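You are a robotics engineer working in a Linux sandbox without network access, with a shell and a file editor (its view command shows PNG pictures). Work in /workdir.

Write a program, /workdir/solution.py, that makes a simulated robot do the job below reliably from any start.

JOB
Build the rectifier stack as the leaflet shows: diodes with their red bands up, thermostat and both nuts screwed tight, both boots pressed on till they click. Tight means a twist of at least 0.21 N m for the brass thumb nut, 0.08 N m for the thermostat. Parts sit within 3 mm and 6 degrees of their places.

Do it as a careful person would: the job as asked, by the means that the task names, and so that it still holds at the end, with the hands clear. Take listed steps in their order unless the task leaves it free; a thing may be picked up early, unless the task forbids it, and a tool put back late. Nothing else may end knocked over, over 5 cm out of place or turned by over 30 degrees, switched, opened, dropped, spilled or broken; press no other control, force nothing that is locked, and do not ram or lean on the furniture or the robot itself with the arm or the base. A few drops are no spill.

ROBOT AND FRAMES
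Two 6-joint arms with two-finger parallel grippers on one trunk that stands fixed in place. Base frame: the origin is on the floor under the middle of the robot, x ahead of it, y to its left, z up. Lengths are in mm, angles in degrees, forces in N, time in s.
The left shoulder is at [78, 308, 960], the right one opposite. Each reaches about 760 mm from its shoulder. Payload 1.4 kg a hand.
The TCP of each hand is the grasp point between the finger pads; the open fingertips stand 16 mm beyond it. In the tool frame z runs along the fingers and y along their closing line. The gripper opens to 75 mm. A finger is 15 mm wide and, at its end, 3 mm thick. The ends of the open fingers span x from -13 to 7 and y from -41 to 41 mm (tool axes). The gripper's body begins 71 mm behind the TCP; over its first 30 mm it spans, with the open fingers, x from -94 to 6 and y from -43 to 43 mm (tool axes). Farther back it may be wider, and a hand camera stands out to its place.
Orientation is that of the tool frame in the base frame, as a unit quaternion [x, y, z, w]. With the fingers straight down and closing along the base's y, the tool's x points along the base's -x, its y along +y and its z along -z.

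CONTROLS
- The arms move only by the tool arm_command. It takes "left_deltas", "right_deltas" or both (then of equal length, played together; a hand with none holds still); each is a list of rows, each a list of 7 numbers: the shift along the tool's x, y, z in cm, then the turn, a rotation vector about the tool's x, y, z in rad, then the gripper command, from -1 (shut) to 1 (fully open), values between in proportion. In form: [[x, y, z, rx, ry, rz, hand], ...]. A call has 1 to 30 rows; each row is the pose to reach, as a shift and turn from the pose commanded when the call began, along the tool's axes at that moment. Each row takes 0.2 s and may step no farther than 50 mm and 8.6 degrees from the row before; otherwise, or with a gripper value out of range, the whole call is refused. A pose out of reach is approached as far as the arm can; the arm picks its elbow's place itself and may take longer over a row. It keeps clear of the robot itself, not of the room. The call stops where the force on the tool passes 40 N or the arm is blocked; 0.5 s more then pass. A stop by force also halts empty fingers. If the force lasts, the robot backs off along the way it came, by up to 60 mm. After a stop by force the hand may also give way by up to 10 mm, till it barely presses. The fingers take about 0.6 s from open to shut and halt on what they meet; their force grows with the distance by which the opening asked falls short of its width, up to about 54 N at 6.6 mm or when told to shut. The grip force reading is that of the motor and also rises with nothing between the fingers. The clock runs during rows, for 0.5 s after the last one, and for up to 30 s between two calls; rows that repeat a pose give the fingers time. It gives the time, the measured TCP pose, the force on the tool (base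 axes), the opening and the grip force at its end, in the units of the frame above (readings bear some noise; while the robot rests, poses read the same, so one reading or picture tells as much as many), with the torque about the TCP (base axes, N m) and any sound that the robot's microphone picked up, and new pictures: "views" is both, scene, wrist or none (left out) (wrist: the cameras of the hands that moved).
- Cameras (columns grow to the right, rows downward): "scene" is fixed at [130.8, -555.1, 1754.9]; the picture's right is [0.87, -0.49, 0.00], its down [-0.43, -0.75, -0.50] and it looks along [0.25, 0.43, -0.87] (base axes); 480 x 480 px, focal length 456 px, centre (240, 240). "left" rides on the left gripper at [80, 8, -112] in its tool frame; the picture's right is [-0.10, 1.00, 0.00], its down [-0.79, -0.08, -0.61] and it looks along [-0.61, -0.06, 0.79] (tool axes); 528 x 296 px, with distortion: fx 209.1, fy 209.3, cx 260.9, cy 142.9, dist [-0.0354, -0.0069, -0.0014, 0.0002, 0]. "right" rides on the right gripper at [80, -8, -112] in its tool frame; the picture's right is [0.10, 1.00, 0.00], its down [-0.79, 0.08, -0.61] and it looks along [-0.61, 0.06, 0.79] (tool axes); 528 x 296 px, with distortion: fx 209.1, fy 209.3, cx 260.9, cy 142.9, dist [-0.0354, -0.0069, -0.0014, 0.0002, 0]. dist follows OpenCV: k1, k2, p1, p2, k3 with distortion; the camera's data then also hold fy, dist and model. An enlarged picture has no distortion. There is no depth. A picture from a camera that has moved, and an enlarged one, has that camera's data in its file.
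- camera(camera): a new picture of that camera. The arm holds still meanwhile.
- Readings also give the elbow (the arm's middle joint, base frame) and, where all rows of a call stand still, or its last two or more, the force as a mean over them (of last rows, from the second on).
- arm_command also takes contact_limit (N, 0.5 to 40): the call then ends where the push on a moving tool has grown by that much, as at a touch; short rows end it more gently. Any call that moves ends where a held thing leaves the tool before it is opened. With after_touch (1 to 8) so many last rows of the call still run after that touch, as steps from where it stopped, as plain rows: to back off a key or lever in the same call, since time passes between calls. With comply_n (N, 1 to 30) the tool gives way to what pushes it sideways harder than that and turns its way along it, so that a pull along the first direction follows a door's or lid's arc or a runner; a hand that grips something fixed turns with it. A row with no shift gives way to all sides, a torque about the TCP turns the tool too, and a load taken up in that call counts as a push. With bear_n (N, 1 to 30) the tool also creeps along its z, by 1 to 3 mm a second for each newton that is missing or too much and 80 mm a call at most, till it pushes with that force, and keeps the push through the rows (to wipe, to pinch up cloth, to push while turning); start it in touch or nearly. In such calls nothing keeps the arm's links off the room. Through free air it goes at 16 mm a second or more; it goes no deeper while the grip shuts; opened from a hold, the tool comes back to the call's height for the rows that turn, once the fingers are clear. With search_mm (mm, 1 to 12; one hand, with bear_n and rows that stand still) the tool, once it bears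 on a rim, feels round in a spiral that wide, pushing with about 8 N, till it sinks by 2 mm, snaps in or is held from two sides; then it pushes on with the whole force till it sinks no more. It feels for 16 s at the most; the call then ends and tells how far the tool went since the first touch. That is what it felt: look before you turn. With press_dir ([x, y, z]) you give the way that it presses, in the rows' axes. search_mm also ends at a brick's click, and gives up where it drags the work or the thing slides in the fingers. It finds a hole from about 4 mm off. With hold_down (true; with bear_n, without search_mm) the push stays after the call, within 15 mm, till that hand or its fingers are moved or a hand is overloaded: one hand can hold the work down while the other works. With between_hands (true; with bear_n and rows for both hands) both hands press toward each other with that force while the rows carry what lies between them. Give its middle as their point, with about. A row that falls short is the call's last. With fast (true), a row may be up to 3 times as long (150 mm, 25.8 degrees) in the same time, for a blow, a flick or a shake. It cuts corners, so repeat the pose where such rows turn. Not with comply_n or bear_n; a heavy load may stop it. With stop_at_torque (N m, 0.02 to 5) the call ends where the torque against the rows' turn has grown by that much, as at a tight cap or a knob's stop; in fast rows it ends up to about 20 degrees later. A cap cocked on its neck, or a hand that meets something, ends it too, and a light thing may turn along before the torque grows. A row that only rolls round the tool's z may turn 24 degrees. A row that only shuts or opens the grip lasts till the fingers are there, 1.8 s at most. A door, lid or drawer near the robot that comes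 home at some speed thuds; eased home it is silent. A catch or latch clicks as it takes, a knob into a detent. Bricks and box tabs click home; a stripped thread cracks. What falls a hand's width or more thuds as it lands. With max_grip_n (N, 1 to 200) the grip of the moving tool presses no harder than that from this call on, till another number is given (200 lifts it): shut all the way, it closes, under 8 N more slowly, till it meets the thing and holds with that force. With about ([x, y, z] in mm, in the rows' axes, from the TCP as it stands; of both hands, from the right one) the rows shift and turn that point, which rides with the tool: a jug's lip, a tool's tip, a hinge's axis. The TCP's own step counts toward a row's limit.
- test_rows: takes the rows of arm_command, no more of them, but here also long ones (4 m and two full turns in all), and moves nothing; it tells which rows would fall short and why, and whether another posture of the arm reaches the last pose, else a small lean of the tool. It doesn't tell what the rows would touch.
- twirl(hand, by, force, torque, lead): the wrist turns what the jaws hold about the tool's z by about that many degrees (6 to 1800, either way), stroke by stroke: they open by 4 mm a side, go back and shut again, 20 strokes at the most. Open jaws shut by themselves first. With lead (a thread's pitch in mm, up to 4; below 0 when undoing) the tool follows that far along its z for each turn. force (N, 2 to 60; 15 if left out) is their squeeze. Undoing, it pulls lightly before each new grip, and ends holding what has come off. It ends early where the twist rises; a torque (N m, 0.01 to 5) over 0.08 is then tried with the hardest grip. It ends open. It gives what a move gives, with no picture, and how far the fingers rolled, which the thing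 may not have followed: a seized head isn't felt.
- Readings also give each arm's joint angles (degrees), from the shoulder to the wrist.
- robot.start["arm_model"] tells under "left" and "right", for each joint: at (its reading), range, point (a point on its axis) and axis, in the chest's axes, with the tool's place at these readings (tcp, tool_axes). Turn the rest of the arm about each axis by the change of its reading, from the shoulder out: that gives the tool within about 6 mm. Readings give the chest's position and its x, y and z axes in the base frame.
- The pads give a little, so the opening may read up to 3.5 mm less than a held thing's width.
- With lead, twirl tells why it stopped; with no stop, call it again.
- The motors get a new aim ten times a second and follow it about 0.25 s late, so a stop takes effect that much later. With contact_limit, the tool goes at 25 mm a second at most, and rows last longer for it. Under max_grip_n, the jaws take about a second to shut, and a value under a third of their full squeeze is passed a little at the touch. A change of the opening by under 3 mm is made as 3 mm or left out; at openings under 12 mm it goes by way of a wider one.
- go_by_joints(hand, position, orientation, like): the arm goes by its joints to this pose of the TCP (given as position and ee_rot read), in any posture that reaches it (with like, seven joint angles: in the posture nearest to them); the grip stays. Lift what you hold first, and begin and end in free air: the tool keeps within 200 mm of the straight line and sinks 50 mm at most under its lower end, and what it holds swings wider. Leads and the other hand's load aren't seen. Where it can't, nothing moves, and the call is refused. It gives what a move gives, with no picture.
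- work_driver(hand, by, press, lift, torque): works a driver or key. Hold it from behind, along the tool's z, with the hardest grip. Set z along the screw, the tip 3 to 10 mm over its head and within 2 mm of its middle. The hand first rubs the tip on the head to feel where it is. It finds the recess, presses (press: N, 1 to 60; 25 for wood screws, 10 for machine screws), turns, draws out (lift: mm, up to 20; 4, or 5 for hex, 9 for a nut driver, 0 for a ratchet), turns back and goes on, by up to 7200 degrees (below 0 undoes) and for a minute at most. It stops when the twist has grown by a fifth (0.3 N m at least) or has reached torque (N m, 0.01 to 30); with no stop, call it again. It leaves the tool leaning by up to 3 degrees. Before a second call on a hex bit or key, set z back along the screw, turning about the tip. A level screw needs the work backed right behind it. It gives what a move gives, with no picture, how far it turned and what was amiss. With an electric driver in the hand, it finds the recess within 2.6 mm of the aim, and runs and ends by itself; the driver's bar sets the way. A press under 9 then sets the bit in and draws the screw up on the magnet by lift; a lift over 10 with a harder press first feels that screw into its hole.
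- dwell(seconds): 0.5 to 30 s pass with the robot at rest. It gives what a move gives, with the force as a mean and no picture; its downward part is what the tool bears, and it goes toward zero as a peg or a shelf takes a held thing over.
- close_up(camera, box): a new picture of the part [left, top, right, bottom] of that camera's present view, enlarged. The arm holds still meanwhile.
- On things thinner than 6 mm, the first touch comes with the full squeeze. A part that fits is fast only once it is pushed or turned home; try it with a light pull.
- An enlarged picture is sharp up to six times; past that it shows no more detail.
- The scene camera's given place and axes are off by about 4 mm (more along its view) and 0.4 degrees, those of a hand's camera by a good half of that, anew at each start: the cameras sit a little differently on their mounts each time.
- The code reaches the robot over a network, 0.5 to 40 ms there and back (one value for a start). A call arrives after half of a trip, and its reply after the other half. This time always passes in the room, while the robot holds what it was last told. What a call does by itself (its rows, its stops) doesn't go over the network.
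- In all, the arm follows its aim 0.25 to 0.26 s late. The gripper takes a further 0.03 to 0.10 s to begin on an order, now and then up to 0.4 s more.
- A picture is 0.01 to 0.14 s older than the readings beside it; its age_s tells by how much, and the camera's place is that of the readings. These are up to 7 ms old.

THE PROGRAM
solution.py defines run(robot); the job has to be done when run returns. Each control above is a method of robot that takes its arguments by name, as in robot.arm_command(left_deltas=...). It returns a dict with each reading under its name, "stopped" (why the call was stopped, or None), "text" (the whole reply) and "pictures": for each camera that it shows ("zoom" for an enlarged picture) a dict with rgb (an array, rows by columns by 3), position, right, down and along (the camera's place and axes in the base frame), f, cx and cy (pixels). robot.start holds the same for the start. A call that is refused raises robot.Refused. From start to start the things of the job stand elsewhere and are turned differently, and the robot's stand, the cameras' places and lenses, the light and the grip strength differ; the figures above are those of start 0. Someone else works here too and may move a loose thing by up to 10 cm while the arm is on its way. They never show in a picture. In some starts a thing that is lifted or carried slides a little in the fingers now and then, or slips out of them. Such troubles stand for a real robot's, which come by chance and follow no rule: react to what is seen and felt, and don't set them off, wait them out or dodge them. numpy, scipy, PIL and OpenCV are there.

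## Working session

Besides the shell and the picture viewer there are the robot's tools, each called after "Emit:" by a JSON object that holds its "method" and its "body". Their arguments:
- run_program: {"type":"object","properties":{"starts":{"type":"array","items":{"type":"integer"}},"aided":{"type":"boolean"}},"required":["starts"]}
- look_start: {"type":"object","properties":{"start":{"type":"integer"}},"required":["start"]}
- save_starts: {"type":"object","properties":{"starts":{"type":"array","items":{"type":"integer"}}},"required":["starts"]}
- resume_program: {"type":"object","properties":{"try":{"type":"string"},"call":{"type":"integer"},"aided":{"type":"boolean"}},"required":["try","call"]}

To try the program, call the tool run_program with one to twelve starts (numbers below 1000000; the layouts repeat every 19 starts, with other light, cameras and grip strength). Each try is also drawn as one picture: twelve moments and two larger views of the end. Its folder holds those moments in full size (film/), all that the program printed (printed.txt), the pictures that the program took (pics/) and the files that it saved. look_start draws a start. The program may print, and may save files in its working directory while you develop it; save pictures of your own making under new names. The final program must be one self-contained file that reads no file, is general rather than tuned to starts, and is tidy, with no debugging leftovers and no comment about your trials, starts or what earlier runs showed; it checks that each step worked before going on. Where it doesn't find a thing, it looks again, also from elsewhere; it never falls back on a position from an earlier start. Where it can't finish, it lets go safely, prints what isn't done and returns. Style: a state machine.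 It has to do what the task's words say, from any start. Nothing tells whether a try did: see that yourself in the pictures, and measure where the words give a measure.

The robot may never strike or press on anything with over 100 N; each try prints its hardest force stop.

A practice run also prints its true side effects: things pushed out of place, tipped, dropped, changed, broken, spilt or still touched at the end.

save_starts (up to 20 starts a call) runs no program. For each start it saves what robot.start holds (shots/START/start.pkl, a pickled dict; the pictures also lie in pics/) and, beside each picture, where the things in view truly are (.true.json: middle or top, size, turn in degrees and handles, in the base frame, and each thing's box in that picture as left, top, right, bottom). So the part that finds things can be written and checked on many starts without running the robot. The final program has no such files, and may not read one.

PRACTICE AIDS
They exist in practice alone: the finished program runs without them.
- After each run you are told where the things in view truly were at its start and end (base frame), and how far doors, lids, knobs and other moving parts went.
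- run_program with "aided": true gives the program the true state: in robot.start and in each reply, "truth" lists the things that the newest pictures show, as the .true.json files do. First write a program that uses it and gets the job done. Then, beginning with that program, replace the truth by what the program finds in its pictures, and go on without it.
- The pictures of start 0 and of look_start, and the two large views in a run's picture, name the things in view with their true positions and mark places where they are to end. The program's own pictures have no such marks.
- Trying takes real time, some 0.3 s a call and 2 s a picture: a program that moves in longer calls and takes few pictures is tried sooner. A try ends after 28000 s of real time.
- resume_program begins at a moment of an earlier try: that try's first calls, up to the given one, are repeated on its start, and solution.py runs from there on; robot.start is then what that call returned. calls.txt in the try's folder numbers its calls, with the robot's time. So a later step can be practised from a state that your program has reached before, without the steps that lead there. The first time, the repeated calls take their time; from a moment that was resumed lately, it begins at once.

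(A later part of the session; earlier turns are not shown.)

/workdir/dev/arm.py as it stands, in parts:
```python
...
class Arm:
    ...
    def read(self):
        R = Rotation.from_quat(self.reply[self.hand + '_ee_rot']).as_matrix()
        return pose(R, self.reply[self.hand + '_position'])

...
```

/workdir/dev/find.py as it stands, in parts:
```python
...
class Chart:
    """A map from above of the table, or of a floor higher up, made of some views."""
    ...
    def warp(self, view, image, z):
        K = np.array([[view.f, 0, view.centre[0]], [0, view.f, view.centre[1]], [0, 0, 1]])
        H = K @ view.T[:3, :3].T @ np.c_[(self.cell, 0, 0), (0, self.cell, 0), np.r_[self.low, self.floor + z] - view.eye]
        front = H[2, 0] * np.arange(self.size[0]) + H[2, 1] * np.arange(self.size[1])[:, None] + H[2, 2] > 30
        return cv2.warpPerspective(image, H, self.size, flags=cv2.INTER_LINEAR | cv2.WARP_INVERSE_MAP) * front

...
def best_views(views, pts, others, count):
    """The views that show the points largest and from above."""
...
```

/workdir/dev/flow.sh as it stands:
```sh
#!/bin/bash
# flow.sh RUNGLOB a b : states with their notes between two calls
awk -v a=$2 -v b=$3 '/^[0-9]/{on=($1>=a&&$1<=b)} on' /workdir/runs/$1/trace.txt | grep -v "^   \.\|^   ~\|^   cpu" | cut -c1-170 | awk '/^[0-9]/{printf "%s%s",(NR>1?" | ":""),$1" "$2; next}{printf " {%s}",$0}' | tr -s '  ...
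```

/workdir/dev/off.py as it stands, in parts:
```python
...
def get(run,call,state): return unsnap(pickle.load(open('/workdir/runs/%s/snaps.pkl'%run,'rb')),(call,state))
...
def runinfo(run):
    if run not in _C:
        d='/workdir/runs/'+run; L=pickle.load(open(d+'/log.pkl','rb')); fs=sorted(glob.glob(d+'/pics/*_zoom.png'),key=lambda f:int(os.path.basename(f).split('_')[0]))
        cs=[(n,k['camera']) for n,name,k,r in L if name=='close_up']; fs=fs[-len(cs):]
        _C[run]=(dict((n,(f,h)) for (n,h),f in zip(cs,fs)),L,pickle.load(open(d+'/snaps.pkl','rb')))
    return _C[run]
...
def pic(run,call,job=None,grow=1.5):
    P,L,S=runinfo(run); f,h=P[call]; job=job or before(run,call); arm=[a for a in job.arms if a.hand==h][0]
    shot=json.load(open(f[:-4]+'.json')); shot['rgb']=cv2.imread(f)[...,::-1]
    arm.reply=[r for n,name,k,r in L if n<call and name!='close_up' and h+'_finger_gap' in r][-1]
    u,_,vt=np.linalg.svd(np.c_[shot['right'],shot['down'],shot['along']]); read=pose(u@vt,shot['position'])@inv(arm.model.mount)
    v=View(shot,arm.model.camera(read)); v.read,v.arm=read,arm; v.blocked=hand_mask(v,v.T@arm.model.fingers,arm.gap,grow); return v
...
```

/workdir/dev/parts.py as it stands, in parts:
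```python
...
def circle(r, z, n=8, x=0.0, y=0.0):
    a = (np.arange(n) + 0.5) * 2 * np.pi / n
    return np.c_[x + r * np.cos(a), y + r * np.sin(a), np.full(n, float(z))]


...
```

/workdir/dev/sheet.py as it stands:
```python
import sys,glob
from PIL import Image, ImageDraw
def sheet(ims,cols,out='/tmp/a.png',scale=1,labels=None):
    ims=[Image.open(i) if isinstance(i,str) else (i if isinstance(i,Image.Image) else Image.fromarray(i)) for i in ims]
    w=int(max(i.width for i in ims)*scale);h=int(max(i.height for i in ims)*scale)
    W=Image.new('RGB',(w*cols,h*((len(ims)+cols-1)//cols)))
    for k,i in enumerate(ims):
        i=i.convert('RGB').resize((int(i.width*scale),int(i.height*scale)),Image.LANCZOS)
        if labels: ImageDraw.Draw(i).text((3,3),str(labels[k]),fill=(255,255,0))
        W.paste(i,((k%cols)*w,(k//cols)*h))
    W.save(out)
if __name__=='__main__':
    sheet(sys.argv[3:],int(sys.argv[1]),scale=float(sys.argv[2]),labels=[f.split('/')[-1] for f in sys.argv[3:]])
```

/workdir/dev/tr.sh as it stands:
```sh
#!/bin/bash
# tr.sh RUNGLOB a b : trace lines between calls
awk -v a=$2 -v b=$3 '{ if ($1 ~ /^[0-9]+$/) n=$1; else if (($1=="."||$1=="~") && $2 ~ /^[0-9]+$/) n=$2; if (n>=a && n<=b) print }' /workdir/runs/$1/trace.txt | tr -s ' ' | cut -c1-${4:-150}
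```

Emit:
{"method": "run_program", "body": {"starts": [196,103,123,151,111,200,203,207]}}

```text
start 196: the program ran to its end; ended at 1984 s after 993 calls; force stops 0; side effects: none; picture: runs/050_start196/film.png
truly, at the start (base frame, mm): lower heat sink middle [575.0, 157.0, 785.0], turned 91.0 degrees; lower bus bar middle [613.0, 438.0, 752.0], turned -85.0 degrees; upper bus bar middle [399.0, -175.0, 740.0], turned 81.0 degrees; diode locator middle [710.0, 147.0, 745.0], turned -87.0 degrees; disc diode middle [331.0, 290.0, 740.0], turned -56.0 degrees; disc diode middle [419.0, 351.0, 740.0], turned -91.0 degrees; disc diode middle [313.0, 598.0, 740.0], turned 60.0 degrees; upper heat sink middle [735.0, 443.0, 748.0], turned -90.0 degrees; stud sleeve middle [474.0, 171.0, 748.0], turned -161.0 degrees; insulating collar middle [656.0, -6.0, 734.0], turned 113.0 degrees; thrust washer middle [539.0, -308.0, 743.0], turned -101.0 degrees; stud sleeve middle [783.0, -275.0, 748.0], turned 130.0 degrees; insulating collar middle [409.0, 123.0, 734.0], turned 8.0 degrees; thrust washer middle [590.0, -317.0, 743.0], turned -101.0 degrees; blue terminal boot middle [648.0, 592.0, 739.0], turned -141.0 degrees; red terminal boot middle [426.0, 555.0, 739.0], turned 90.0 degrees
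truly, at the end (base frame, mm): lower heat sink middle [337.0, 76.0, 785.0], turned 87.0 degrees; lower bus bar middle [369.0, 74.0, 785.0], turned 87.0 degrees; upper bus bar middle [370.0, 75.0, 809.0], turned 87.0 degrees; diode locator middle [336.0, 75.0, 782.0], turned -93.0 degrees; disc diode middle [337.0, 74.0, 789.0], turned -74.0 degrees; disc diode middle [334.0, 22.0, 789.0], turned 177.0 degrees; disc diode middle [339.0, 128.0, 789.0], turned -52.0 degrees; upper heat sink middle [336.0, 76.0, 821.0], turned -93.0 degrees; stud sleeve middle [332.0, -21.0, 793.0], turned 143.0 degrees; thrust washer middle [332.0, -22.0, 822.0], turned -107.0 degrees; insulating collar middle [341.0, 173.0, 816.0], turned 16.0 degrees; thrust washer middle [341.0, 172.0, 822.0], turned -92.0 degrees; blue terminal boot middle [411.0, 16.0, 791.0], turned -104.0 degrees; red terminal boot middle [417.0, 128.0, 814.0], turned 82.0 degrees; brass thumb nut middle [333.0, -21.0, 831.0], turned 27.0 degrees; brass thumb nut middle [341.0, 173.0, 830.0], turned 34.0 degrees
The rectifier stack is built.

start 103: the program ran to its end; ended at 1785 s after 908 calls; force stops 0; side effects: none; picture: runs/050_start103/film.png
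truly, at the start (base frame, mm): lower heat sink middle [509.0, 96.0, 785.0], turned -92.0 degrees; lower bus bar middle [578.0, 436.0, 752.0], turned 86.0 degrees; upper bus bar middle [420.0, -129.0, 745.0], turned -7.0 degrees; diode locator middle [676.0, 76.0, 745.0], turned -94.0 degrees; disc diode middle [357.0, 384.0, 740.0], turned 31.0 degrees; disc diode middle [333.0, 457.0, 740.0], turned -89.0 degrees; disc diode middle [393.0, 291.0, 740.0], turned 159.0 degrees; upper heat sink middle [685.0, 435.0, 748.0], turned -90.0 degrees; stud sleeve middle [490.0, 277.0, 748.0], turned -1.0 degrees; insulating collar middle [359.0, 123.0, 734.0], turned 114.0 degrees; thrust washer middle [588.0, -309.0, 743.0], turned -81.0 degrees; stud sleeve middle [338.0, -311.0, 748.0], turned -157.0 degrees; insulating collar middle [649.0, -146.0, 734.0], turned -112.0 degrees; thrust washer middle [639.0, -302.0, 743.0], turned -81.0 degrees; blue terminal boot middle [452.0, 457.0, 739.0], turned -83.0 degrees; red terminal boot middle [334.0, 564.0, 739.0], turned -64.0 degrees
truly, at the end (base frame, mm): lower heat sink middle [370.0, 86.0, 785.0], turned -41.0 degrees; lower bus bar middle [348.0, 61.0, 785.0], turned -41.0 degrees; upper bus bar middle [348.0, 61.0, 809.0], turned -41.0 degrees; diode locator middle [370.0, 87.0, 782.0], turned 139.0 degrees; disc diode middle [329.0, 121.0, 789.0], turned -116.0 degrees; disc diode middle [410.0, 53.0, 789.0], turned 140.0 degrees; disc diode middle [370.0, 87.0, 789.0], turned 150.0 degrees; upper heat sink middle [370.0, 85.0, 821.0], turned -41.0 degrees; stud sleeve middle [297.0, 150.0, 793.0], turned -53.0 degrees; insulating collar middle [297.0, 150.0, 817.0], turned 39.0 degrees; thrust washer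 middle [297.0, 150.0, 822.0], turned 24.0 degrees; stud sleeve middle [443.0, 22.0, 793.0], turned -52.0 degrees; insulating collar middle [443.0, 22.0, 816.0], turned -19.0 degrees; thrust washer middle [443.0, 22.0, 822.0], turned 6.0 degrees; blue terminal boot middle [276.0, 64.0, 791.0], turned -99.0 degrees; red terminal boot middle [361.0, -9.0, 814.0], turned -156.0 degrees
The rectifier stack is built.

start 123: the program ran to its end; ended at 1736 s after 844 calls; force stops 0; side effects: none; picture: runs/050_start123/film.png
truly, at the start (base frame, mm): lower heat sink middle [524.0, 95.0, 785.0], turned -89.0 degrees; lower bus bar middle [486.0, 396.0, 752.0], turned -89.0 degrees; upper bus bar middle [574.0, -376.0, 749.0], turned -57.0 degrees; diode locator middle [648.0, 24.0, 745.0], turned -94.0 degrees; disc diode middle [660.0, 189.0, 740.0], turned -73.0 degrees; disc diode middle [344.0, 460.0, 740.0], turned -164.0 degrees; disc diode middle [377.0, 38.0, 740.0], turned -130.0 degrees; upper heat sink middle [786.0, 362.0, 748.0], turned -180.0 degrees; stud sleeve middle [452.0, -129.0, 748.0], turned -59.0 degrees; insulating collar middle [709.0, -296.0, 734.0], turned 13.0 degrees; thrust washer middle [475.0, -431.0, 743.0], turned -95.0 degrees; stud sleeve middle [269.0, -241.0, 748.0], turned 114.0 degrees; insulating collar middle [534.0, -174.0, 734.0], turned -102.0 degrees; thrust washer middle [527.0, -436.0, 743.0], turned -95.0 degrees; blue terminal boot middle [612.0, 503.0, 739.0], turned 178.0 degrees; red terminal boot middle [723.0, 424.0, 739.0], turned 10.0 degrees
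truly, at the end (base frame, mm): lower heat sink middle [407.0, 29.0, 785.0], turned -72.0 degrees; lower bus bar middle [375.0, 20.0, 785.0], turned -72.0 degrees; upper bus bar middle [375.0, 20.0, 809.0], turned -72.0 degrees; diode locator middle [407.0, 30.0, 782.0], turned 108.0 degrees; disc diode middle [391.0, 81.0, 789.0], turned 124.0 degrees; disc diode middle [424.0, -20.0, 789.0], turned -104.0 degrees; upper heat sink middle [407.0, 29.0, 821.0], turned 107.0 degrees; stud sleeve middle [377.0, 122.0, 793.0], turned 6.0 degrees; insulating collar middle [437.0, -63.0, 816.0], turned -108.0 degrees; thrust washer middle [377.0, 122.0, 822.0], turned 85.0 degrees; stud sleeve middle [437.0, -63.0, 793.0], turned -151.0 degrees; insulating collar middle [377.0, 122.0, 817.0], turned -14.0 degrees; thrust washer middle [437.0, -63.0, 822.0], turned 26.0 degrees; blue terminal boot middle [316.0, 59.0, 791.0], turned 145.0 degrees; red terminal boot middle [350.0, -47.0, 814.0], turned -161.0 degrees; brass thumb nut middle [377.0, 122.0, 831.0], turned -118.0 degrees
The rectifier stack is built.

start 151: the program ran to its end; ended at 1757 s after 838 calls; force stops 0; side effects: stack plus rest was pushed out of place; picture: runs/050_start151/film.png
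truly, at the start (base frame, mm): lower heat sink middle [511.0, 97.0, 785.0], turned -85.0 degrees; lower bus bar middle [370.0, 486.0, 740.0], turned -19.0 degrees; upper bus bar middle [658.0, -244.0, 751.0], turned -134.0 degrees; diode locator middle [655.0, 100.0, 745.0], turned -96.0 degrees; disc diode middle [564.0, 546.0, 740.0], turned -28.0 degrees; disc diode middle [377.0, 171.0, 740.0], turned 83.0 degrees; disc diode middle [354.0, 267.0, 740.0], turned -109.0 degrees; upper heat sink middle [722.0, 470.0, 748.0], turned 74.0 degrees; stud sleeve middle [371.0, -11.0, 748.0], turned -170.0 degrees; insulating collar middle [320.0, 46.0, 734.0], turned 121.0 degrees; thrust washer middle [418.0, -298.0, 743.0], turned -126.0 degrees; stud sleeve middle [298.0, -368.0, 748.0], turned -85.0 degrees; insulating collar middle [474.0, -93.0, 734.0], turned -10.0 degrees; thrust washer middle [460.0, -329.0, 743.0], turned -126.0 degrees; blue terminal boot middle [267.0, 616.0, 739.0], turned -72.0 degrees; red terminal boot middle [281.0, 310.0, 739.0], turned 64.0 degrees
truly, at the end (base frame, mm): lower heat sink middle [440.0, 0.0, 785.0], turned -99.0 degrees; lower bus bar middle [406.0, 6.0, 785.0], turned -99.0 degrees; upper bus bar middle [406.0, 6.0, 809.0], turned -99.0 degrees; diode locator middle [439.0, 0.0, 782.0], turned -99.0 degrees; disc diode middle [430.0, -52.0, 789.0], turned -127.0 degrees; disc diode middle [440.0, 1.0, 789.0], turned 106.0 degrees; disc diode middle [448.0, 53.0, 789.0], turned 137.0 degrees; upper heat sink middle [439.0, 0.0, 821.0], turned 81.0 degrees; stud sleeve middle [455.0, 96.0, 793.0], turned 92.0 degrees; insulating collar middle [456.0, 96.0, 817.0], turned -72.0 degrees; thrust washer middle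 [456.0, 95.0, 822.0], turned -123.0 degrees; insulating collar middle [424.0, -95.0, 816.0], turned -111.0 degrees; thrust washer middle [425.0, -96.0, 822.0], turned -92.0 degrees; blue terminal boot middle [371.0, 69.0, 791.0], turned 167.0 degrees; red terminal boot middle [353.0, -42.0, 814.0], turned 152.0 degrees; brass thumb nut middle [455.0, 96.0, 831.0], turned -170.0 degrees
The rectifier stack is built.

start 111: the program ran to its end; ended at 998 s after 535 calls; force stops 0; side effects: none; picture: runs/050_start111/film.png
truly, at the start (base frame, mm): lower heat sink middle [404.0, -81.0, 785.0], turned 18.0 degrees; lower bus bar middle [524.0, 357.0, 751.0], turned -89.0 degrees; upper bus bar middle [580.0, -293.0, 752.0], turned -161.0 degrees; diode locator middle [644.0, -59.0, 745.0], turned -92.0 degrees; disc diode middle [565.0, 103.0, 740.0], turned -64.0 degrees; disc diode middle [406.0, 168.0, 740.0], turned 46.0 degrees; disc diode middle [401.0, 396.0, 740.0], turned 68.0 degrees; upper heat sink middle [752.0, 356.0, 748.0], turned -69.0 degrees; stud sleeve middle [366.0, -222.0, 748.0], turned 171.0 degrees; insulating collar middle [477.0, -275.0, 734.0], turned -85.0 degrees; thrust washer middle [629.0, -528.0, 743.0], turned -95.0 degrees; stud sleeve middle [284.0, -270.0, 748.0], turned -23.0 degrees; insulating collar middle [586.0, -209.0, 734.0], turned -14.0 degrees; thrust washer middle [681.0, -533.0, 743.0], turned -95.0 degrees; blue terminal boot middle [423.0, 101.0, 739.0], turned 178.0 degrees; red terminal boot middle [279.0, 292.0, 739.0], turned -98.0 degrees
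truly, at the end (base frame, mm): lower heat sink middle [339.0, -37.0, 785.0], turned 44.0 degrees; lower bus bar middle [362.0, -60.0, 785.0], turned 44.0 degrees; upper bus bar middle [363.0, -61.0, 809.0], turned 44.0 degrees; diode locator middle [339.0, -36.0, 782.0], turned 44.0 degrees; disc diode middle [339.0, -35.0, 789.0], turned 32.0 degrees; disc diode middle [377.0, 2.0, 789.0], turned 10.0 degrees; upper heat sink middle [832.0, 377.0, 748.0], turned -90.0 degrees; stud sleeve middle [269.0, -104.0, 793.0], turned -147.0 degrees; insulating collar middle [477.0, -275.0, 734.0], turned -85.0 degrees; thrust washer middle [629.0, -528.0, 743.0], turned -95.0 degrees; stud sleeve middle [409.0, 31.0, 793.0], turned 100.0 degrees; insulating collar middle [586.0, -209.0, 734.0], turned -14.0 degrees; thrust washer middle [681.0, -533.0, 743.0], turned -95.0 degrees; blue terminal boot middle [423.0, 101.0, 739.0], turned 178.0 degrees; red terminal boot middle [279.0, 292.0, 739.0], turned -98.0 degrees; brass thumb nut middle [655.0, -233.0, 737.0], turned -118.0 degrees
Stopped: no grasp was found for the upper heat sink.
Not done: upper heat sink, collar, washer, nut, blue boot, red boot

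start 200: the program ran to its end; ended at 1568 s after 795 calls; force stops 0; side effects: none; picture: runs/050_start200/film.png
truly, at the start (base frame, mm): lower heat sink middle [465.0, 217.0, 785.0], turned -90.0 degrees; lower bus bar middle [483.0, 541.0, 752.0], turned -89.0 degrees; upper bus bar middle [424.0, -172.0, 750.0], turned -167.0 degrees; diode locator middle [596.0, 225.0, 745.0], turned -85.0 degrees; disc diode middle [268.0, 361.0, 740.0], turned -32.0 degrees; disc diode middle [231.0, 281.0, 740.0], turned 48.0 degrees; disc diode middle [346.0, 275.0, 740.0], turned -155.0 degrees; upper heat sink middle [610.0, 632.0, 748.0], turned 97.0 degrees; stud sleeve middle [498.0, 12.0, 748.0], turned -40.0 degrees; insulating collar middle [453.0, 7.0, 734.0], turned 175.0 degrees; thrust washer middle [365.0, -287.0, 743.0], turned -96.0 degrees; stud sleeve middle [563.0, 75.0, 748.0], turned 82.0 degrees; insulating collar middle [480.0, -357.0, 734.0], turned 22.0 degrees; thrust washer middle [417.0, -293.0, 743.0], turned -96.0 degrees; blue terminal boot middle [365.0, 704.0, 739.0], turned 146.0 degrees; red terminal boot middle [416.0, 366.0, 739.0], turned -25.0 degrees
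truly, at the end (base frame, mm): lower heat sink middle [351.0, 143.0, 785.0], turned -40.0 degrees; lower bus bar middle [328.0, 117.0, 785.0], turned -40.0 degrees; upper bus bar middle [329.0, 118.0, 809.0], turned -40.0 degrees; diode locator middle [350.0, 143.0, 782.0], turned -40.0 degrees; disc diode middle [309.0, 177.0, 789.0], turned 17.0 degrees; disc diode middle [350.0, 142.0, 789.0], turned -113.0 degrees; disc diode middle [390.0, 109.0, 789.0], turned 180.0 degrees; upper heat sink middle [351.0, 143.0, 821.0], turned -40.0 degrees; stud sleeve middle [277.0, 205.0, 793.0], turned -52.0 degrees; insulating collar middle [277.0, 206.0, 817.0], turned -139.0 degrees; thrust washer middle [278.0, 205.0, 822.0], turned 100.0 degrees; insulating collar middle [426.0, 80.0, 816.0], turned 8.0 degrees; thrust washer middle [426.0, 80.0, 822.0], turned 85.0 degrees; blue terminal boot middle [257.0, 119.0, 791.0], turned -88.0 degrees; red terminal boot middle [343.0, 48.0, 814.0], turned -134.0 degrees; brass thumb nut middle [277.0, 205.0, 831.0], turned 103.0 degrees
The rectifier stack is built.

start 203: the program ran to its end; ended at 1964 s after 998 calls; force stops 0; side effects: none; picture: runs/050_start203/film.png
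truly, at the start (base frame, mm): lower heat sink middle [484.0, 165.0, 785.0], turned -89.0 degrees; lower bus bar middle [561.0, 438.0, 752.0], turned -90.0 degrees; upper bus bar middle [743.0, -167.0, 748.0], turned 47.0 degrees; diode locator middle [643.0, 169.0, 745.0], turned -76.0 degrees; disc diode middle [448.0, 454.0, 740.0], turned 68.0 degrees; disc diode middle [324.0, 549.0, 740.0], turned 24.0 degrees; disc diode middle [332.0, 217.0, 740.0], turned -148.0 degrees; upper heat sink middle [705.0, 559.0, 748.0], turned -80.0 degrees; stud sleeve middle [377.0, 277.0, 748.0], turned -107.0 degrees; insulating collar middle [778.0, -200.0, 734.0], turned 8.0 degrees; thrust washer middle [383.0, -190.0, 743.0], turned -101.0 degrees; stud sleeve middle [456.0, -45.0, 748.0], turned 169.0 degrees; insulating collar middle [420.0, -257.0, 734.0], turned 146.0 degrees; thrust washer middle [434.0, -199.0, 743.0], turned -101.0 degrees; blue terminal boot middle [502.0, 736.0, 739.0], turned 34.0 degrees; red terminal boot middle [398.0, 525.0, 739.0], turned 14.0 degrees
truly, at the end (base frame, mm): lower heat sink middle [388.0, 44.0, 785.0], turned -116.0 degrees; lower bus bar middle [357.0, 59.0, 785.0], turned -115.0 degrees; upper bus bar middle [358.0, 58.0, 809.0], turned -116.0 degrees; diode locator middle [388.0, 45.0, 782.0], turned -115.0 degrees; disc diode middle [410.0, 93.0, 789.0], turned -17.0 degrees; disc diode middle [366.0, -3.0, 789.0], turned -91.0 degrees; disc diode middle [387.0, 45.0, 789.0], turned -143.0 degrees; upper heat sink middle [388.0, 44.0, 821.0], turned 64.0 degrees; stud sleeve middle [430.0, 132.0, 793.0], turned -172.0 degrees; thrust washer middle [431.0, 131.0, 822.0], turned -130.0 degrees; stud sleeve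 middle [346.0, -43.0, 793.0], turned 166.0 degrees; insulating collar middle [431.0, 131.0, 817.0], turned -68.0 degrees; thrust washer middle [346.0, -44.0, 822.0], turned -114.0 degrees; blue terminal boot middle [341.0, 128.0, 791.0], turned 96.0 degrees; red terminal boot middle [293.0, 27.0, 814.0], turned 63.0 degrees; brass thumb nut middle [430.0, 131.0, 831.0], turned -37.0 degrees
The rectifier stack is built.

start 207: the program ran to its end; ended at 1646 s after 808 calls; force stops 0; side effects: none; picture: runs/050_start207/film.png
truly, at the start (base frame, mm): lower heat sink middle [500.0, -61.0, 785.0], turned 102.0 degrees; lower bus bar middle [510.0, 361.0, 752.0], turned -82.0 degrees; upper bus bar middle [553.0, -431.0, 748.0], turned -21.0 degrees; diode locator middle [661.0, 142.0, 745.0], turned -90.0 degrees; disc diode middle [591.0, 562.0, 740.0], turned 82.0 degrees; disc diode middle [416.0, 197.0, 740.0], turned -57.0 degrees; disc diode middle [527.0, 119.0, 740.0], turned -98.0 degrees; upper heat sink middle [721.0, 435.0, 748.0], turned -58.0 degrees; stud sleeve middle [299.0, -346.0, 748.0], turned 21.0 degrees; insulating collar middle [703.0, -276.0, 734.0], turned -104.0 degrees; thrust washer middle [516.0, -476.0, 744.0], turned -79.0 degrees; stud sleeve middle [419.0, 117.0, 748.0], turned 33.0 degrees; insulating collar middle [681.0, -195.0, 734.0], turned -179.0 degrees; thrust washer middle [567.0, -466.0, 743.0], turned -79.0 degrees; blue terminal boot middle [283.0, 443.0, 739.0], turned -69.0 degrees; red terminal boot middle [247.0, 332.0, 739.0], turned 89.0 degrees
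truly, at the end (base frame, mm): lower heat sink middle [351.0, -27.0, 785.0], turned 43.0 degrees; lower bus bar middle [374.0, -51.0, 785.0], turned 43.0 degrees; upper bus bar middle [375.0, -51.0, 809.0], turned 43.0 degrees; diode locator middle [351.0, -27.0, 782.0], turned -137.0 degrees; disc diode middle [312.0, -63.0, 789.0], turned -14.0 degrees; disc diode middle [351.0, -26.0, 789.0], turned -115.0 degrees; upper heat sink middle [351.0, -26.0, 821.0], turned -137.0 degrees; insulating collar middle [421.0, 40.0, 816.0], turned -32.0 degrees; thrust washer middle [280.0, -94.0, 822.0], turned 52.0 degrees; stud sleeve middle [422.0, 39.0, 793.0], turned -13.0 degrees; insulating collar middle [280.0, -93.0, 817.0], turned -139.0 degrees; thrust washer middle [421.0, 39.0, 822.0], turned 21.0 degrees; blue terminal boot middle [364.0, -122.0, 791.0], turned -43.0 degrees; red terminal boot middle [446.0, -46.0, 814.0], turned -65.0 degrees; brass thumb nut middle [422.0, 39.0, 830.0], turned 177.0 degrees; brass thumb nut middle [281.0, -94.0, 831.0], turned -130.0 degrees
The rectifier stack is built.
```

```bash
cd /workdir/dev; ./sum.sh '050*' | grep -v "^ *[0-9]* \(collar\|washer\): taps2$" | sed 's/CHECK0.[6-9][0-9] [0-9]* \[[^]]*\] -[34].[0-9] [0-9.]*//' | cut -c1-230; ./flow.sh '050*111' 400 535 | cut -c1-200 | head -40
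```

```text
== 050_start103
  211 thermostat: 95rel 112rel 127TOW 137TOW 147rel
  237 sleeve: CHECK0.41 93 [0.40 0.14 -0.03] 0.00 0.32
  339 locator: 293rel
  394 diode: taps2
  479 upper heat sink: 420rel 423INSPx 423dra 439rel
  581 collar: !the collar does not go on 562RECOV taps17
  641 washer: 604rel taps2
  783 nut: 698rel CHECK0.67 142 [-0.51 0.50 7.8] -2.6 0.43
  856 blue boot: 806SEARC 811rel 
  905 red boot: 856rel 
  END 908 cpu 209.7
== 050_start111
  159 thermostat: 95TOW
  208 sleeve: taps2
  287 locator: 239rel
  388 upper bar: 343rel
   upper heat sink: 388dra 393SEARC 400SURVE 443SURVE 487SURVE !no grasp was found for the upper heat sink
  END 535 cpu 157.4
== 050_start123
  187 thermostat: 94rel 109TOW 121TOW
  311 locator: 266rel
  346 diode: !a part slipped out of the fingers 318RECOV 321SEARC
  389 diode: 365SEARC
  442 upper bar: 389rel
  487 upper heat sink: 442dra
  548 collar: 511rel taps2
  606 washer: taps8
  805 blue boot: 751INSPx 751rel 
  841 red boot: 
  END 844 cpu 199.4
== 050_start151
  205 thermostat: 97SURVE 97rel 113rel 127TOW 139rel
  299 lower bar: 258SEARC
  348 locator: 299rel
  454 upper bar: 404dra
  517 upper heat sink: 454dra 472rel
  802 blue boot: 747rel 
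  835 red boot: 
  END 838 cpu 173.3
== 050_start196
  237 thermostat: 95rel 111rel 128rel 144TOW 156TOW 168rel
  305 sleeve: 260rel
  348 lower bar: 305dra
  399 locator: 348rel
  492 upper bar: taps3
  615 upper heat sink: 492dra 510dra 526dra 542dra 558rel !a part slipped out of the fingers 565RECOV 568SEARC 575rel
  659 collar: 615rel taps2
  728 washer: taps4
  799 nut: !a part slipped out of the fingers 736RECOV 739SEARC
  886 nut: 799rel
  959 blue boot: 904rel 907INSPx 907rel 
  990 red boot: 
  END 993 cpu 226.3
== 050_start200
  200 thermostat: 97SURVE 97rel 112rel 126TOW 137rel
  320 locator: 276rel
  427 upper bar: 371rel 392SEARC 399INSPx
  469 upper heat sink: 427rel
  519 collar: taps4
  543 washer: taps3
  756 blue boot: 708rel 
  792 red boot:  taps3
  END 795 cpu 168.0
== 050_start203
  193 thermostat: 97SURVE 97rel 112TOW 125rel
  286 lower bar: 241dra
  330 locator: 286rel
  450 upper bar: 382dra 402rel 405INSPx 405rel
  523 upper heat sink: 450dra 466dra 482rel
  665 collar: !the collar does not go on 583RECOV !the collar does not go on 634RECOV taps32
  722 collar: 671RAKE 684rel 687INSPx 687rel taps2
  909 nut: 827INSPx 827rel
  962 blue boot: 
  995 red boot: 
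  END 998 cpu 218.7
== 050_start207
  180 thermostat: 94TOW 107TOW 117rel
  306 locator: 258rel
  454 upper heat sink: 391dra 409rel
  491 collar: 454rel taps2
  531 collar: 491rel taps2
  772 blue boot: 716rel 720INSPx 720rel 
  805 red boot: 
  END 808 cpu 165.4
400 PLAN | 400 SURVEY {found lowerh[336,-33]0.00 locato[336,-33]0.84 lowerb[336,-33]0.80 upperb[336,-33]0.70 diode[336,-33]0.83 sleeve[267,-102]0.83 diode[373,4]0.77 sleeve[404,36]0.73 diode} | 443 SI
```

View /workdir/runs/050_start151/film.png

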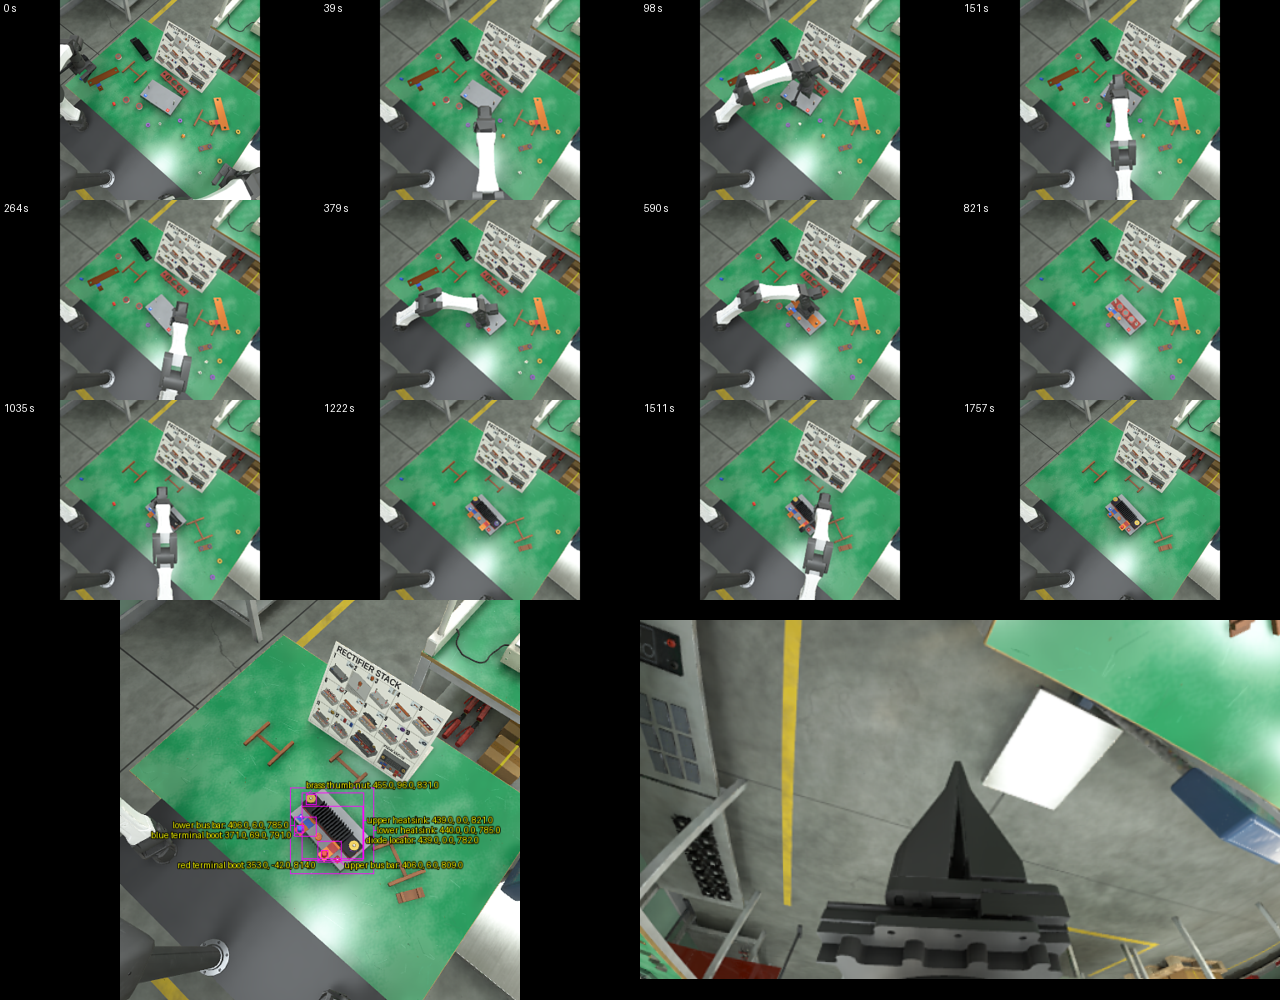

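```bash
cd /workdir/dev; cat > /tmp/st.py <<'EOF'
import glob,re,numpy as np
for f in sorted(glob.glob('/workdir/runs/04[589]_*/trace.txt')+glob.glob('/workdir/runs/05*/trace.txt')):
    if '.link' in f: continue
    L=open(f).read().split('\n'); out=[]
    for i,l in enumerate(L):
        m=re.match(r'(\d+) (DRAG|RAKE) (lower bar|upper bar|locator)',l)
        if m:
            mv=[x for x in L[:i] if x.startswith('   move')][-1]; a,b=[np.array(x.split(),float) for x in re.findall(r'\[(.*?)\]',mv)]
            nxt=[x for x in L[i:] if x.startswith('   move')][0]
            out.append('%s@%s w%s lean%s z%d r%s %dmm -> %s'%(m.group(3),m.group(1),mv.split()[6],mv.split()[4],a[2],mv.split()[14],np.linalg.norm(a-b),' '.join(nxt.split()[1:5])))
    if out: print(f.split('/')[3][9:],int(f.split('/')[3][9:])%19,' | '.join(out))
EOF
python3 /tmp/st.py; cat moved.py; ./tr.sh '050*151' 404 425 200 | grep -v "anchor" | tac | awk '!/~/ || !s[$2 $3]++' | tac
```

```text
136 3 locator@307 w11 lean54 z743 r705 120mm -> build right lean 45
148 15 upper bar@382 w30 lean19 z739 r452 120mm -> build right lean 15
159 7 lower bar@254 w50 lean19 z742 r548 119mm -> build left lean 10
178 7 lower bar@261 w50 lean19 z742 r550 120mm -> build left lean 10
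182 11 lower bar@289 w30 lean9 z744 r534 120mm -> build left lean 10
183 12 upper bar@344 w30 lean30 z736 r591 19mm -> build right lean 47
185 14 lower bar@300 w50 lean39 z741 r525 120mm -> build left lean 15
186 15 upper bar@378 w30 lean18 z738 r452 119mm -> build right lean 14
190 0 lower bar@282 w30 lean14 z742 r537 100mm -> build left lean 14
191 1 locator@267 w54 lean30 z741 r566 79mm -> build left lean 28
193 3 locator@296 w11 lean55 z742 r705 120mm -> drag right lean 30 | locator@315 w54 lean30 z730 r631 120mm -> build right lean 14
196 6 lower bar@321 w30 lean24 z742 r604 120mm -> build left lean 10
197 7 lower bar@260 w50 lean19 z740 r551 120mm -> build left lean 5
204 14 lower bar@324 w50 lean40 z743 r526 120mm -> build left lean 14 | upper bar@500 w30 lean14 z742 r531 120mm -> relay right lean 10
205 15 upper bar@376 w30 lean19 z739 r450 120mm -> build right lean 14
151 18 upper bar@413 w50 lean31 z739 r621 120mm -> build right lean 19
196 6 lower bar@311 w30 lean25 z742 r604 120mm -> build left lean 10
203 13 lower bar@250 w30 lean15 z743 r554 80mm -> build left lean 4 | upper bar@392 w50 lean41 z738 r688 60mm -> relay right lean 44
# moved.py GLOB... : first and last scene frame blended (red/cyan), to see what else moved -> /tmp/a.png
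import sys,glob,cv2,numpy as np
ims=[]
for g in sys.argv[1:]:
  for d in sorted(glob.glob('/workdir/runs/'+g)):
    fs=sorted(glob.glob(d+'/film/*.png'))
    if len(fs)<12: continue
    a,b=[cv2.resize(cv2.imread(f),(320,320),interpolation=cv2.INTER_AREA) for f in (fs[0],fs[-1])]
    ga,gb=[im.min(2) for im in (a,b)]
    im=np.dstack([gb,gb,ga]); cv2.putText(im,d.split('/')[-1],(3,14),0,.5,(0,255,255)); ims.append(im)
while len(ims)%5: ims.append(ims[0]*0)
cv2.imwrite('/tmp/a.png',np.vstack([np.hstack(ims[k:k+5]) for k in range(0,len(ims),5)]))
 ~ 404 look_at_base 0.88/0.89 n152 d [-0.05 0.16 -0.16] r [0.20 -0.05 -0.01]
 ~ 404 look_at_seat 0.73/0.74 n144 d [-0.48 0.04 -0.36] r [-1.0 -0.27 -0.00]
 CHECK 0.73 144 [-0.50 -0.80 -0.55] -0.36 1.1 
404 CHOOSE_PART 
404 PLAN upper bar
 move drag right lean 31 w 50 cost 10.8 from [680 -264 739] r 621 to [564 -295 739]
 cpu 8.0
404 INSPECT upper bar
 ~ 409 look_at 0.90/0.90 n320 d [0.28 -1.2 -0.91] r [-0.39 -0.11 -0.00]
409 GRASP upper bar
 . 410 r grasp z 767.5 lag [-0.61 -1.0 1.3] [-0.20 0.30 -0.20] F [-4 1 1] tq 0.00 gap 62.9 
 . 411 r grasp z 760.8 lag [0.07 -1.9 1.2] [0.10 0.00 -0.10] F [6 -2 -2] tq 0.02 gap 62.9 
 . 412 r grasp z 757.7 lag [-0.53 -1.1 0.58] [-0.10 -0.00 -0.10] F [1 0 0] tq 0.03 gap 62.9 
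 . 413 r grip z 758.0 lag [0.27 -0.60 0.88] [0.00 -0.30 -0.00] F [4 -1 2] tq -0.04 gap 49.5 
413 DRAG upper bar
 . 414 r drag z 759.0 lag [1.8 0.99 0.45] [0.10 -0.50 -0.20] F [3 -1 0] tq -0.02 gap 49.5 
 . 415 r grip z 759.4 lag [0.90 1.1 0.85] [0.10 -0.10 -0.30] F [-1 1 0] tq 0.01 gap 63.5 
 . 416 r rise z 794.7 lag [-0.75 1.4 -1.9] [0.10 0.10 0.20] F [0 0 -2] tq 0.00 gap 63.5 
416 SEARCH upper bar
 at [567 -291 738] 0.78
421 PLAN upper bar
 move build right lean 19 w 50 cost 2.0 from [567 -291 738] r 506 to [438 0 799]
421 INSPECT upper bar
 ~ 424 look_at 0.84/0.84 n240 d [0.45 -0.54 0.67] r [0.05 0.21 0.01]
424 GRASP upper bar
 . 425 r grasp z 760.4 lag [-0.16 -0.62 1.4] [-0.30 -0.10 0.10] F [1 0 0] tq 0.04 gap 63.5 
```

```bash
cd /workdir/dev; cat > rests.py <<'EOF'
# rests.py GLOB... : things that are not mat in the first (red) and last (cyan) scene frame; white = stayed
import sys,glob,cv2,numpy as np
ims=[]
for g in sys.argv[1:]:
  for d in sorted(glob.glob('/workdir/runs/'+g)):
    fs=sorted(glob.glob(d+'/film/*.png'))
    if len(fs)<12: continue
    a,b=[cv2.resize(cv2.imread(f),(400,400),interpolation=cv2.INTER_AREA).astype(float) for f in (fs[0],fs[-1])]
    ga,gb=[np.clip((im[...,2]-im[...,1]+12)*7,0,255).astype('u1') for im in (a,b)]
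    im=np.dstack([gb,gb,ga]); cv2.putText(im,d.split('/')[-1],(3,14),0,.5,(0,255,255)); ims.append(im)
while len(ims)%4: ims.append(ims[0]*0)
cv2.imwrite('/tmp/a.png',np.vstack([np.hstack(ims[k:k+4]) for k in range(0,len(ims),4)]))
EOF
python3 rests.py '049*190' '049*191' '049*193' '049*197' '049*204' '049*205' '050*151' '050*196' '050*203' '048*182' '048*186' '045*136'
```

```text
(no output)
```

View /tmp/a.png

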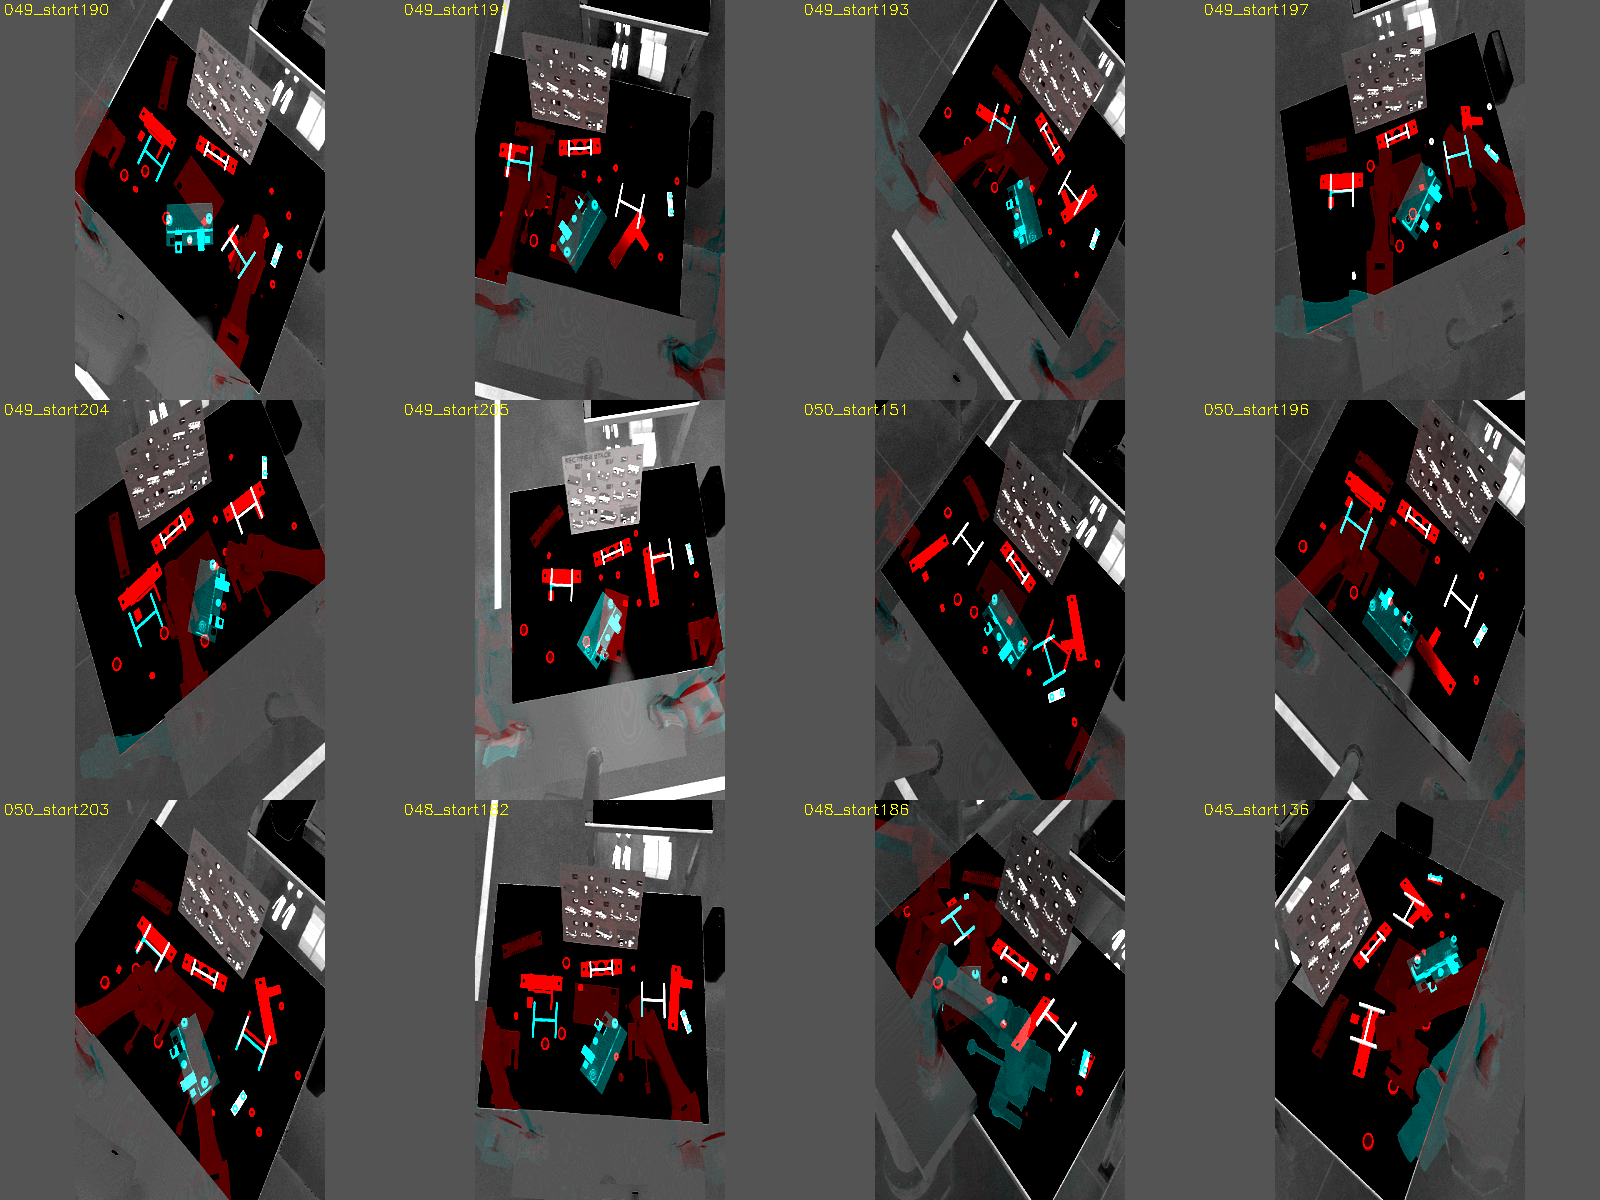

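```bash
cd /workdir/dev
cat > /tmp/c3.py <<'EOF'
exec(open('/workdir/dev/off.py').read())
def survey_views(run):
    P,L,S=runinfo(run); k=[k for k in S if k[1]=='SURVEY'][0]; job=get(run,*k); R={m:r for m,name,kk,r in L}
    return [pic(run,n,job,4) for n in sorted(P) if n<k[0] and R[n-1].get(P[n][1]+'_finger_gap',0)<10]
ims=[]
for run,c in (('050_start196',(500,-300)),('050_start151',(520,360)),('049_start204',(510,370))):
    V=survey_views(run); c=np.array(c,float)
    ch=Chart(V,c-150,c+150,0.6)
    v=best_views(V,np.r_[circle(60,735,8,*c)],(),1)[0]
    ims.append(ch.warp(v,v.rgb[...,0].astype('f4'),10)[...,None]*0+np.dstack([ch.warp(v,v.rgb[...,k].astype('f4'),10) for k in (2,1,0)]))
cv2.imwrite('/tmp/a.png',np.hstack(ims))
EOF
python3 /tmp/c3.py; sed -n 1,400p fit.py | grep -n "def \|class " 
```

```text
5:class Shape:
8:    def __init__(self):
11:    def loop(self, corners, z):
16:    def slab(self, corners, z0, z1):
19:    def block(self, x0, x1, y0, y1, z0, z1):
23:    def ring(self, x, y, z, r):
27:    def drum(self, x, y, r, z0, z1, rims=(0, 1)):
34:    def add(self, other, x=0.0, y=0.0, z=0.0):
43:    def outline(self, eye, step):
70:    def hides(self, eye, pts, grow=0.0):
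92:    def hulls(self):
98:    def distance(self, pts):
111:def rect(x0, x1, y0, y1):
118:class View:
121:    def __init__(self, picture, T):
132:    def eye(self):
135:    def project(self, pts):
141:    def shows(self, pts, margin=3):
147:    def sample(self, px, image=None):
154:    def edge_maps(self):
174:def hidden(eye, pts, others):
183:def visible_edges(view, shape, T, others=(), spacing=5.0):
199:def find_edges(view, px, normal, reach):
220:def twist(T, move, pivot):
226:class Fit:
229:    def __init__(self, T, share=0.0, count=0, cov=None, pivot=None, cost=0.0):
233:    def merit(self):
237:def refine(views, shape, guess, sigma, pivot, others=(), start=None, reaches=(5, 3.5, 2.5, 2, 2)):
269:def edge_sample(view, shape, T, others, count):
276:def best_shifts(view, shape, T, others, reach, count):
291:def best_moves(view, shape, guess, sigma, pivot, others, count):
310:def locate(views, shape, guess, sigma, pivot=None, others=(), reach=25, turns=(0,), tries=3, bred=0, trust=None):[ WARN:0@2.345] global loadsave.cpp:1063 imwrite_ Unsupported depth image for selected encoder is fallbacked to CV_8U.
```

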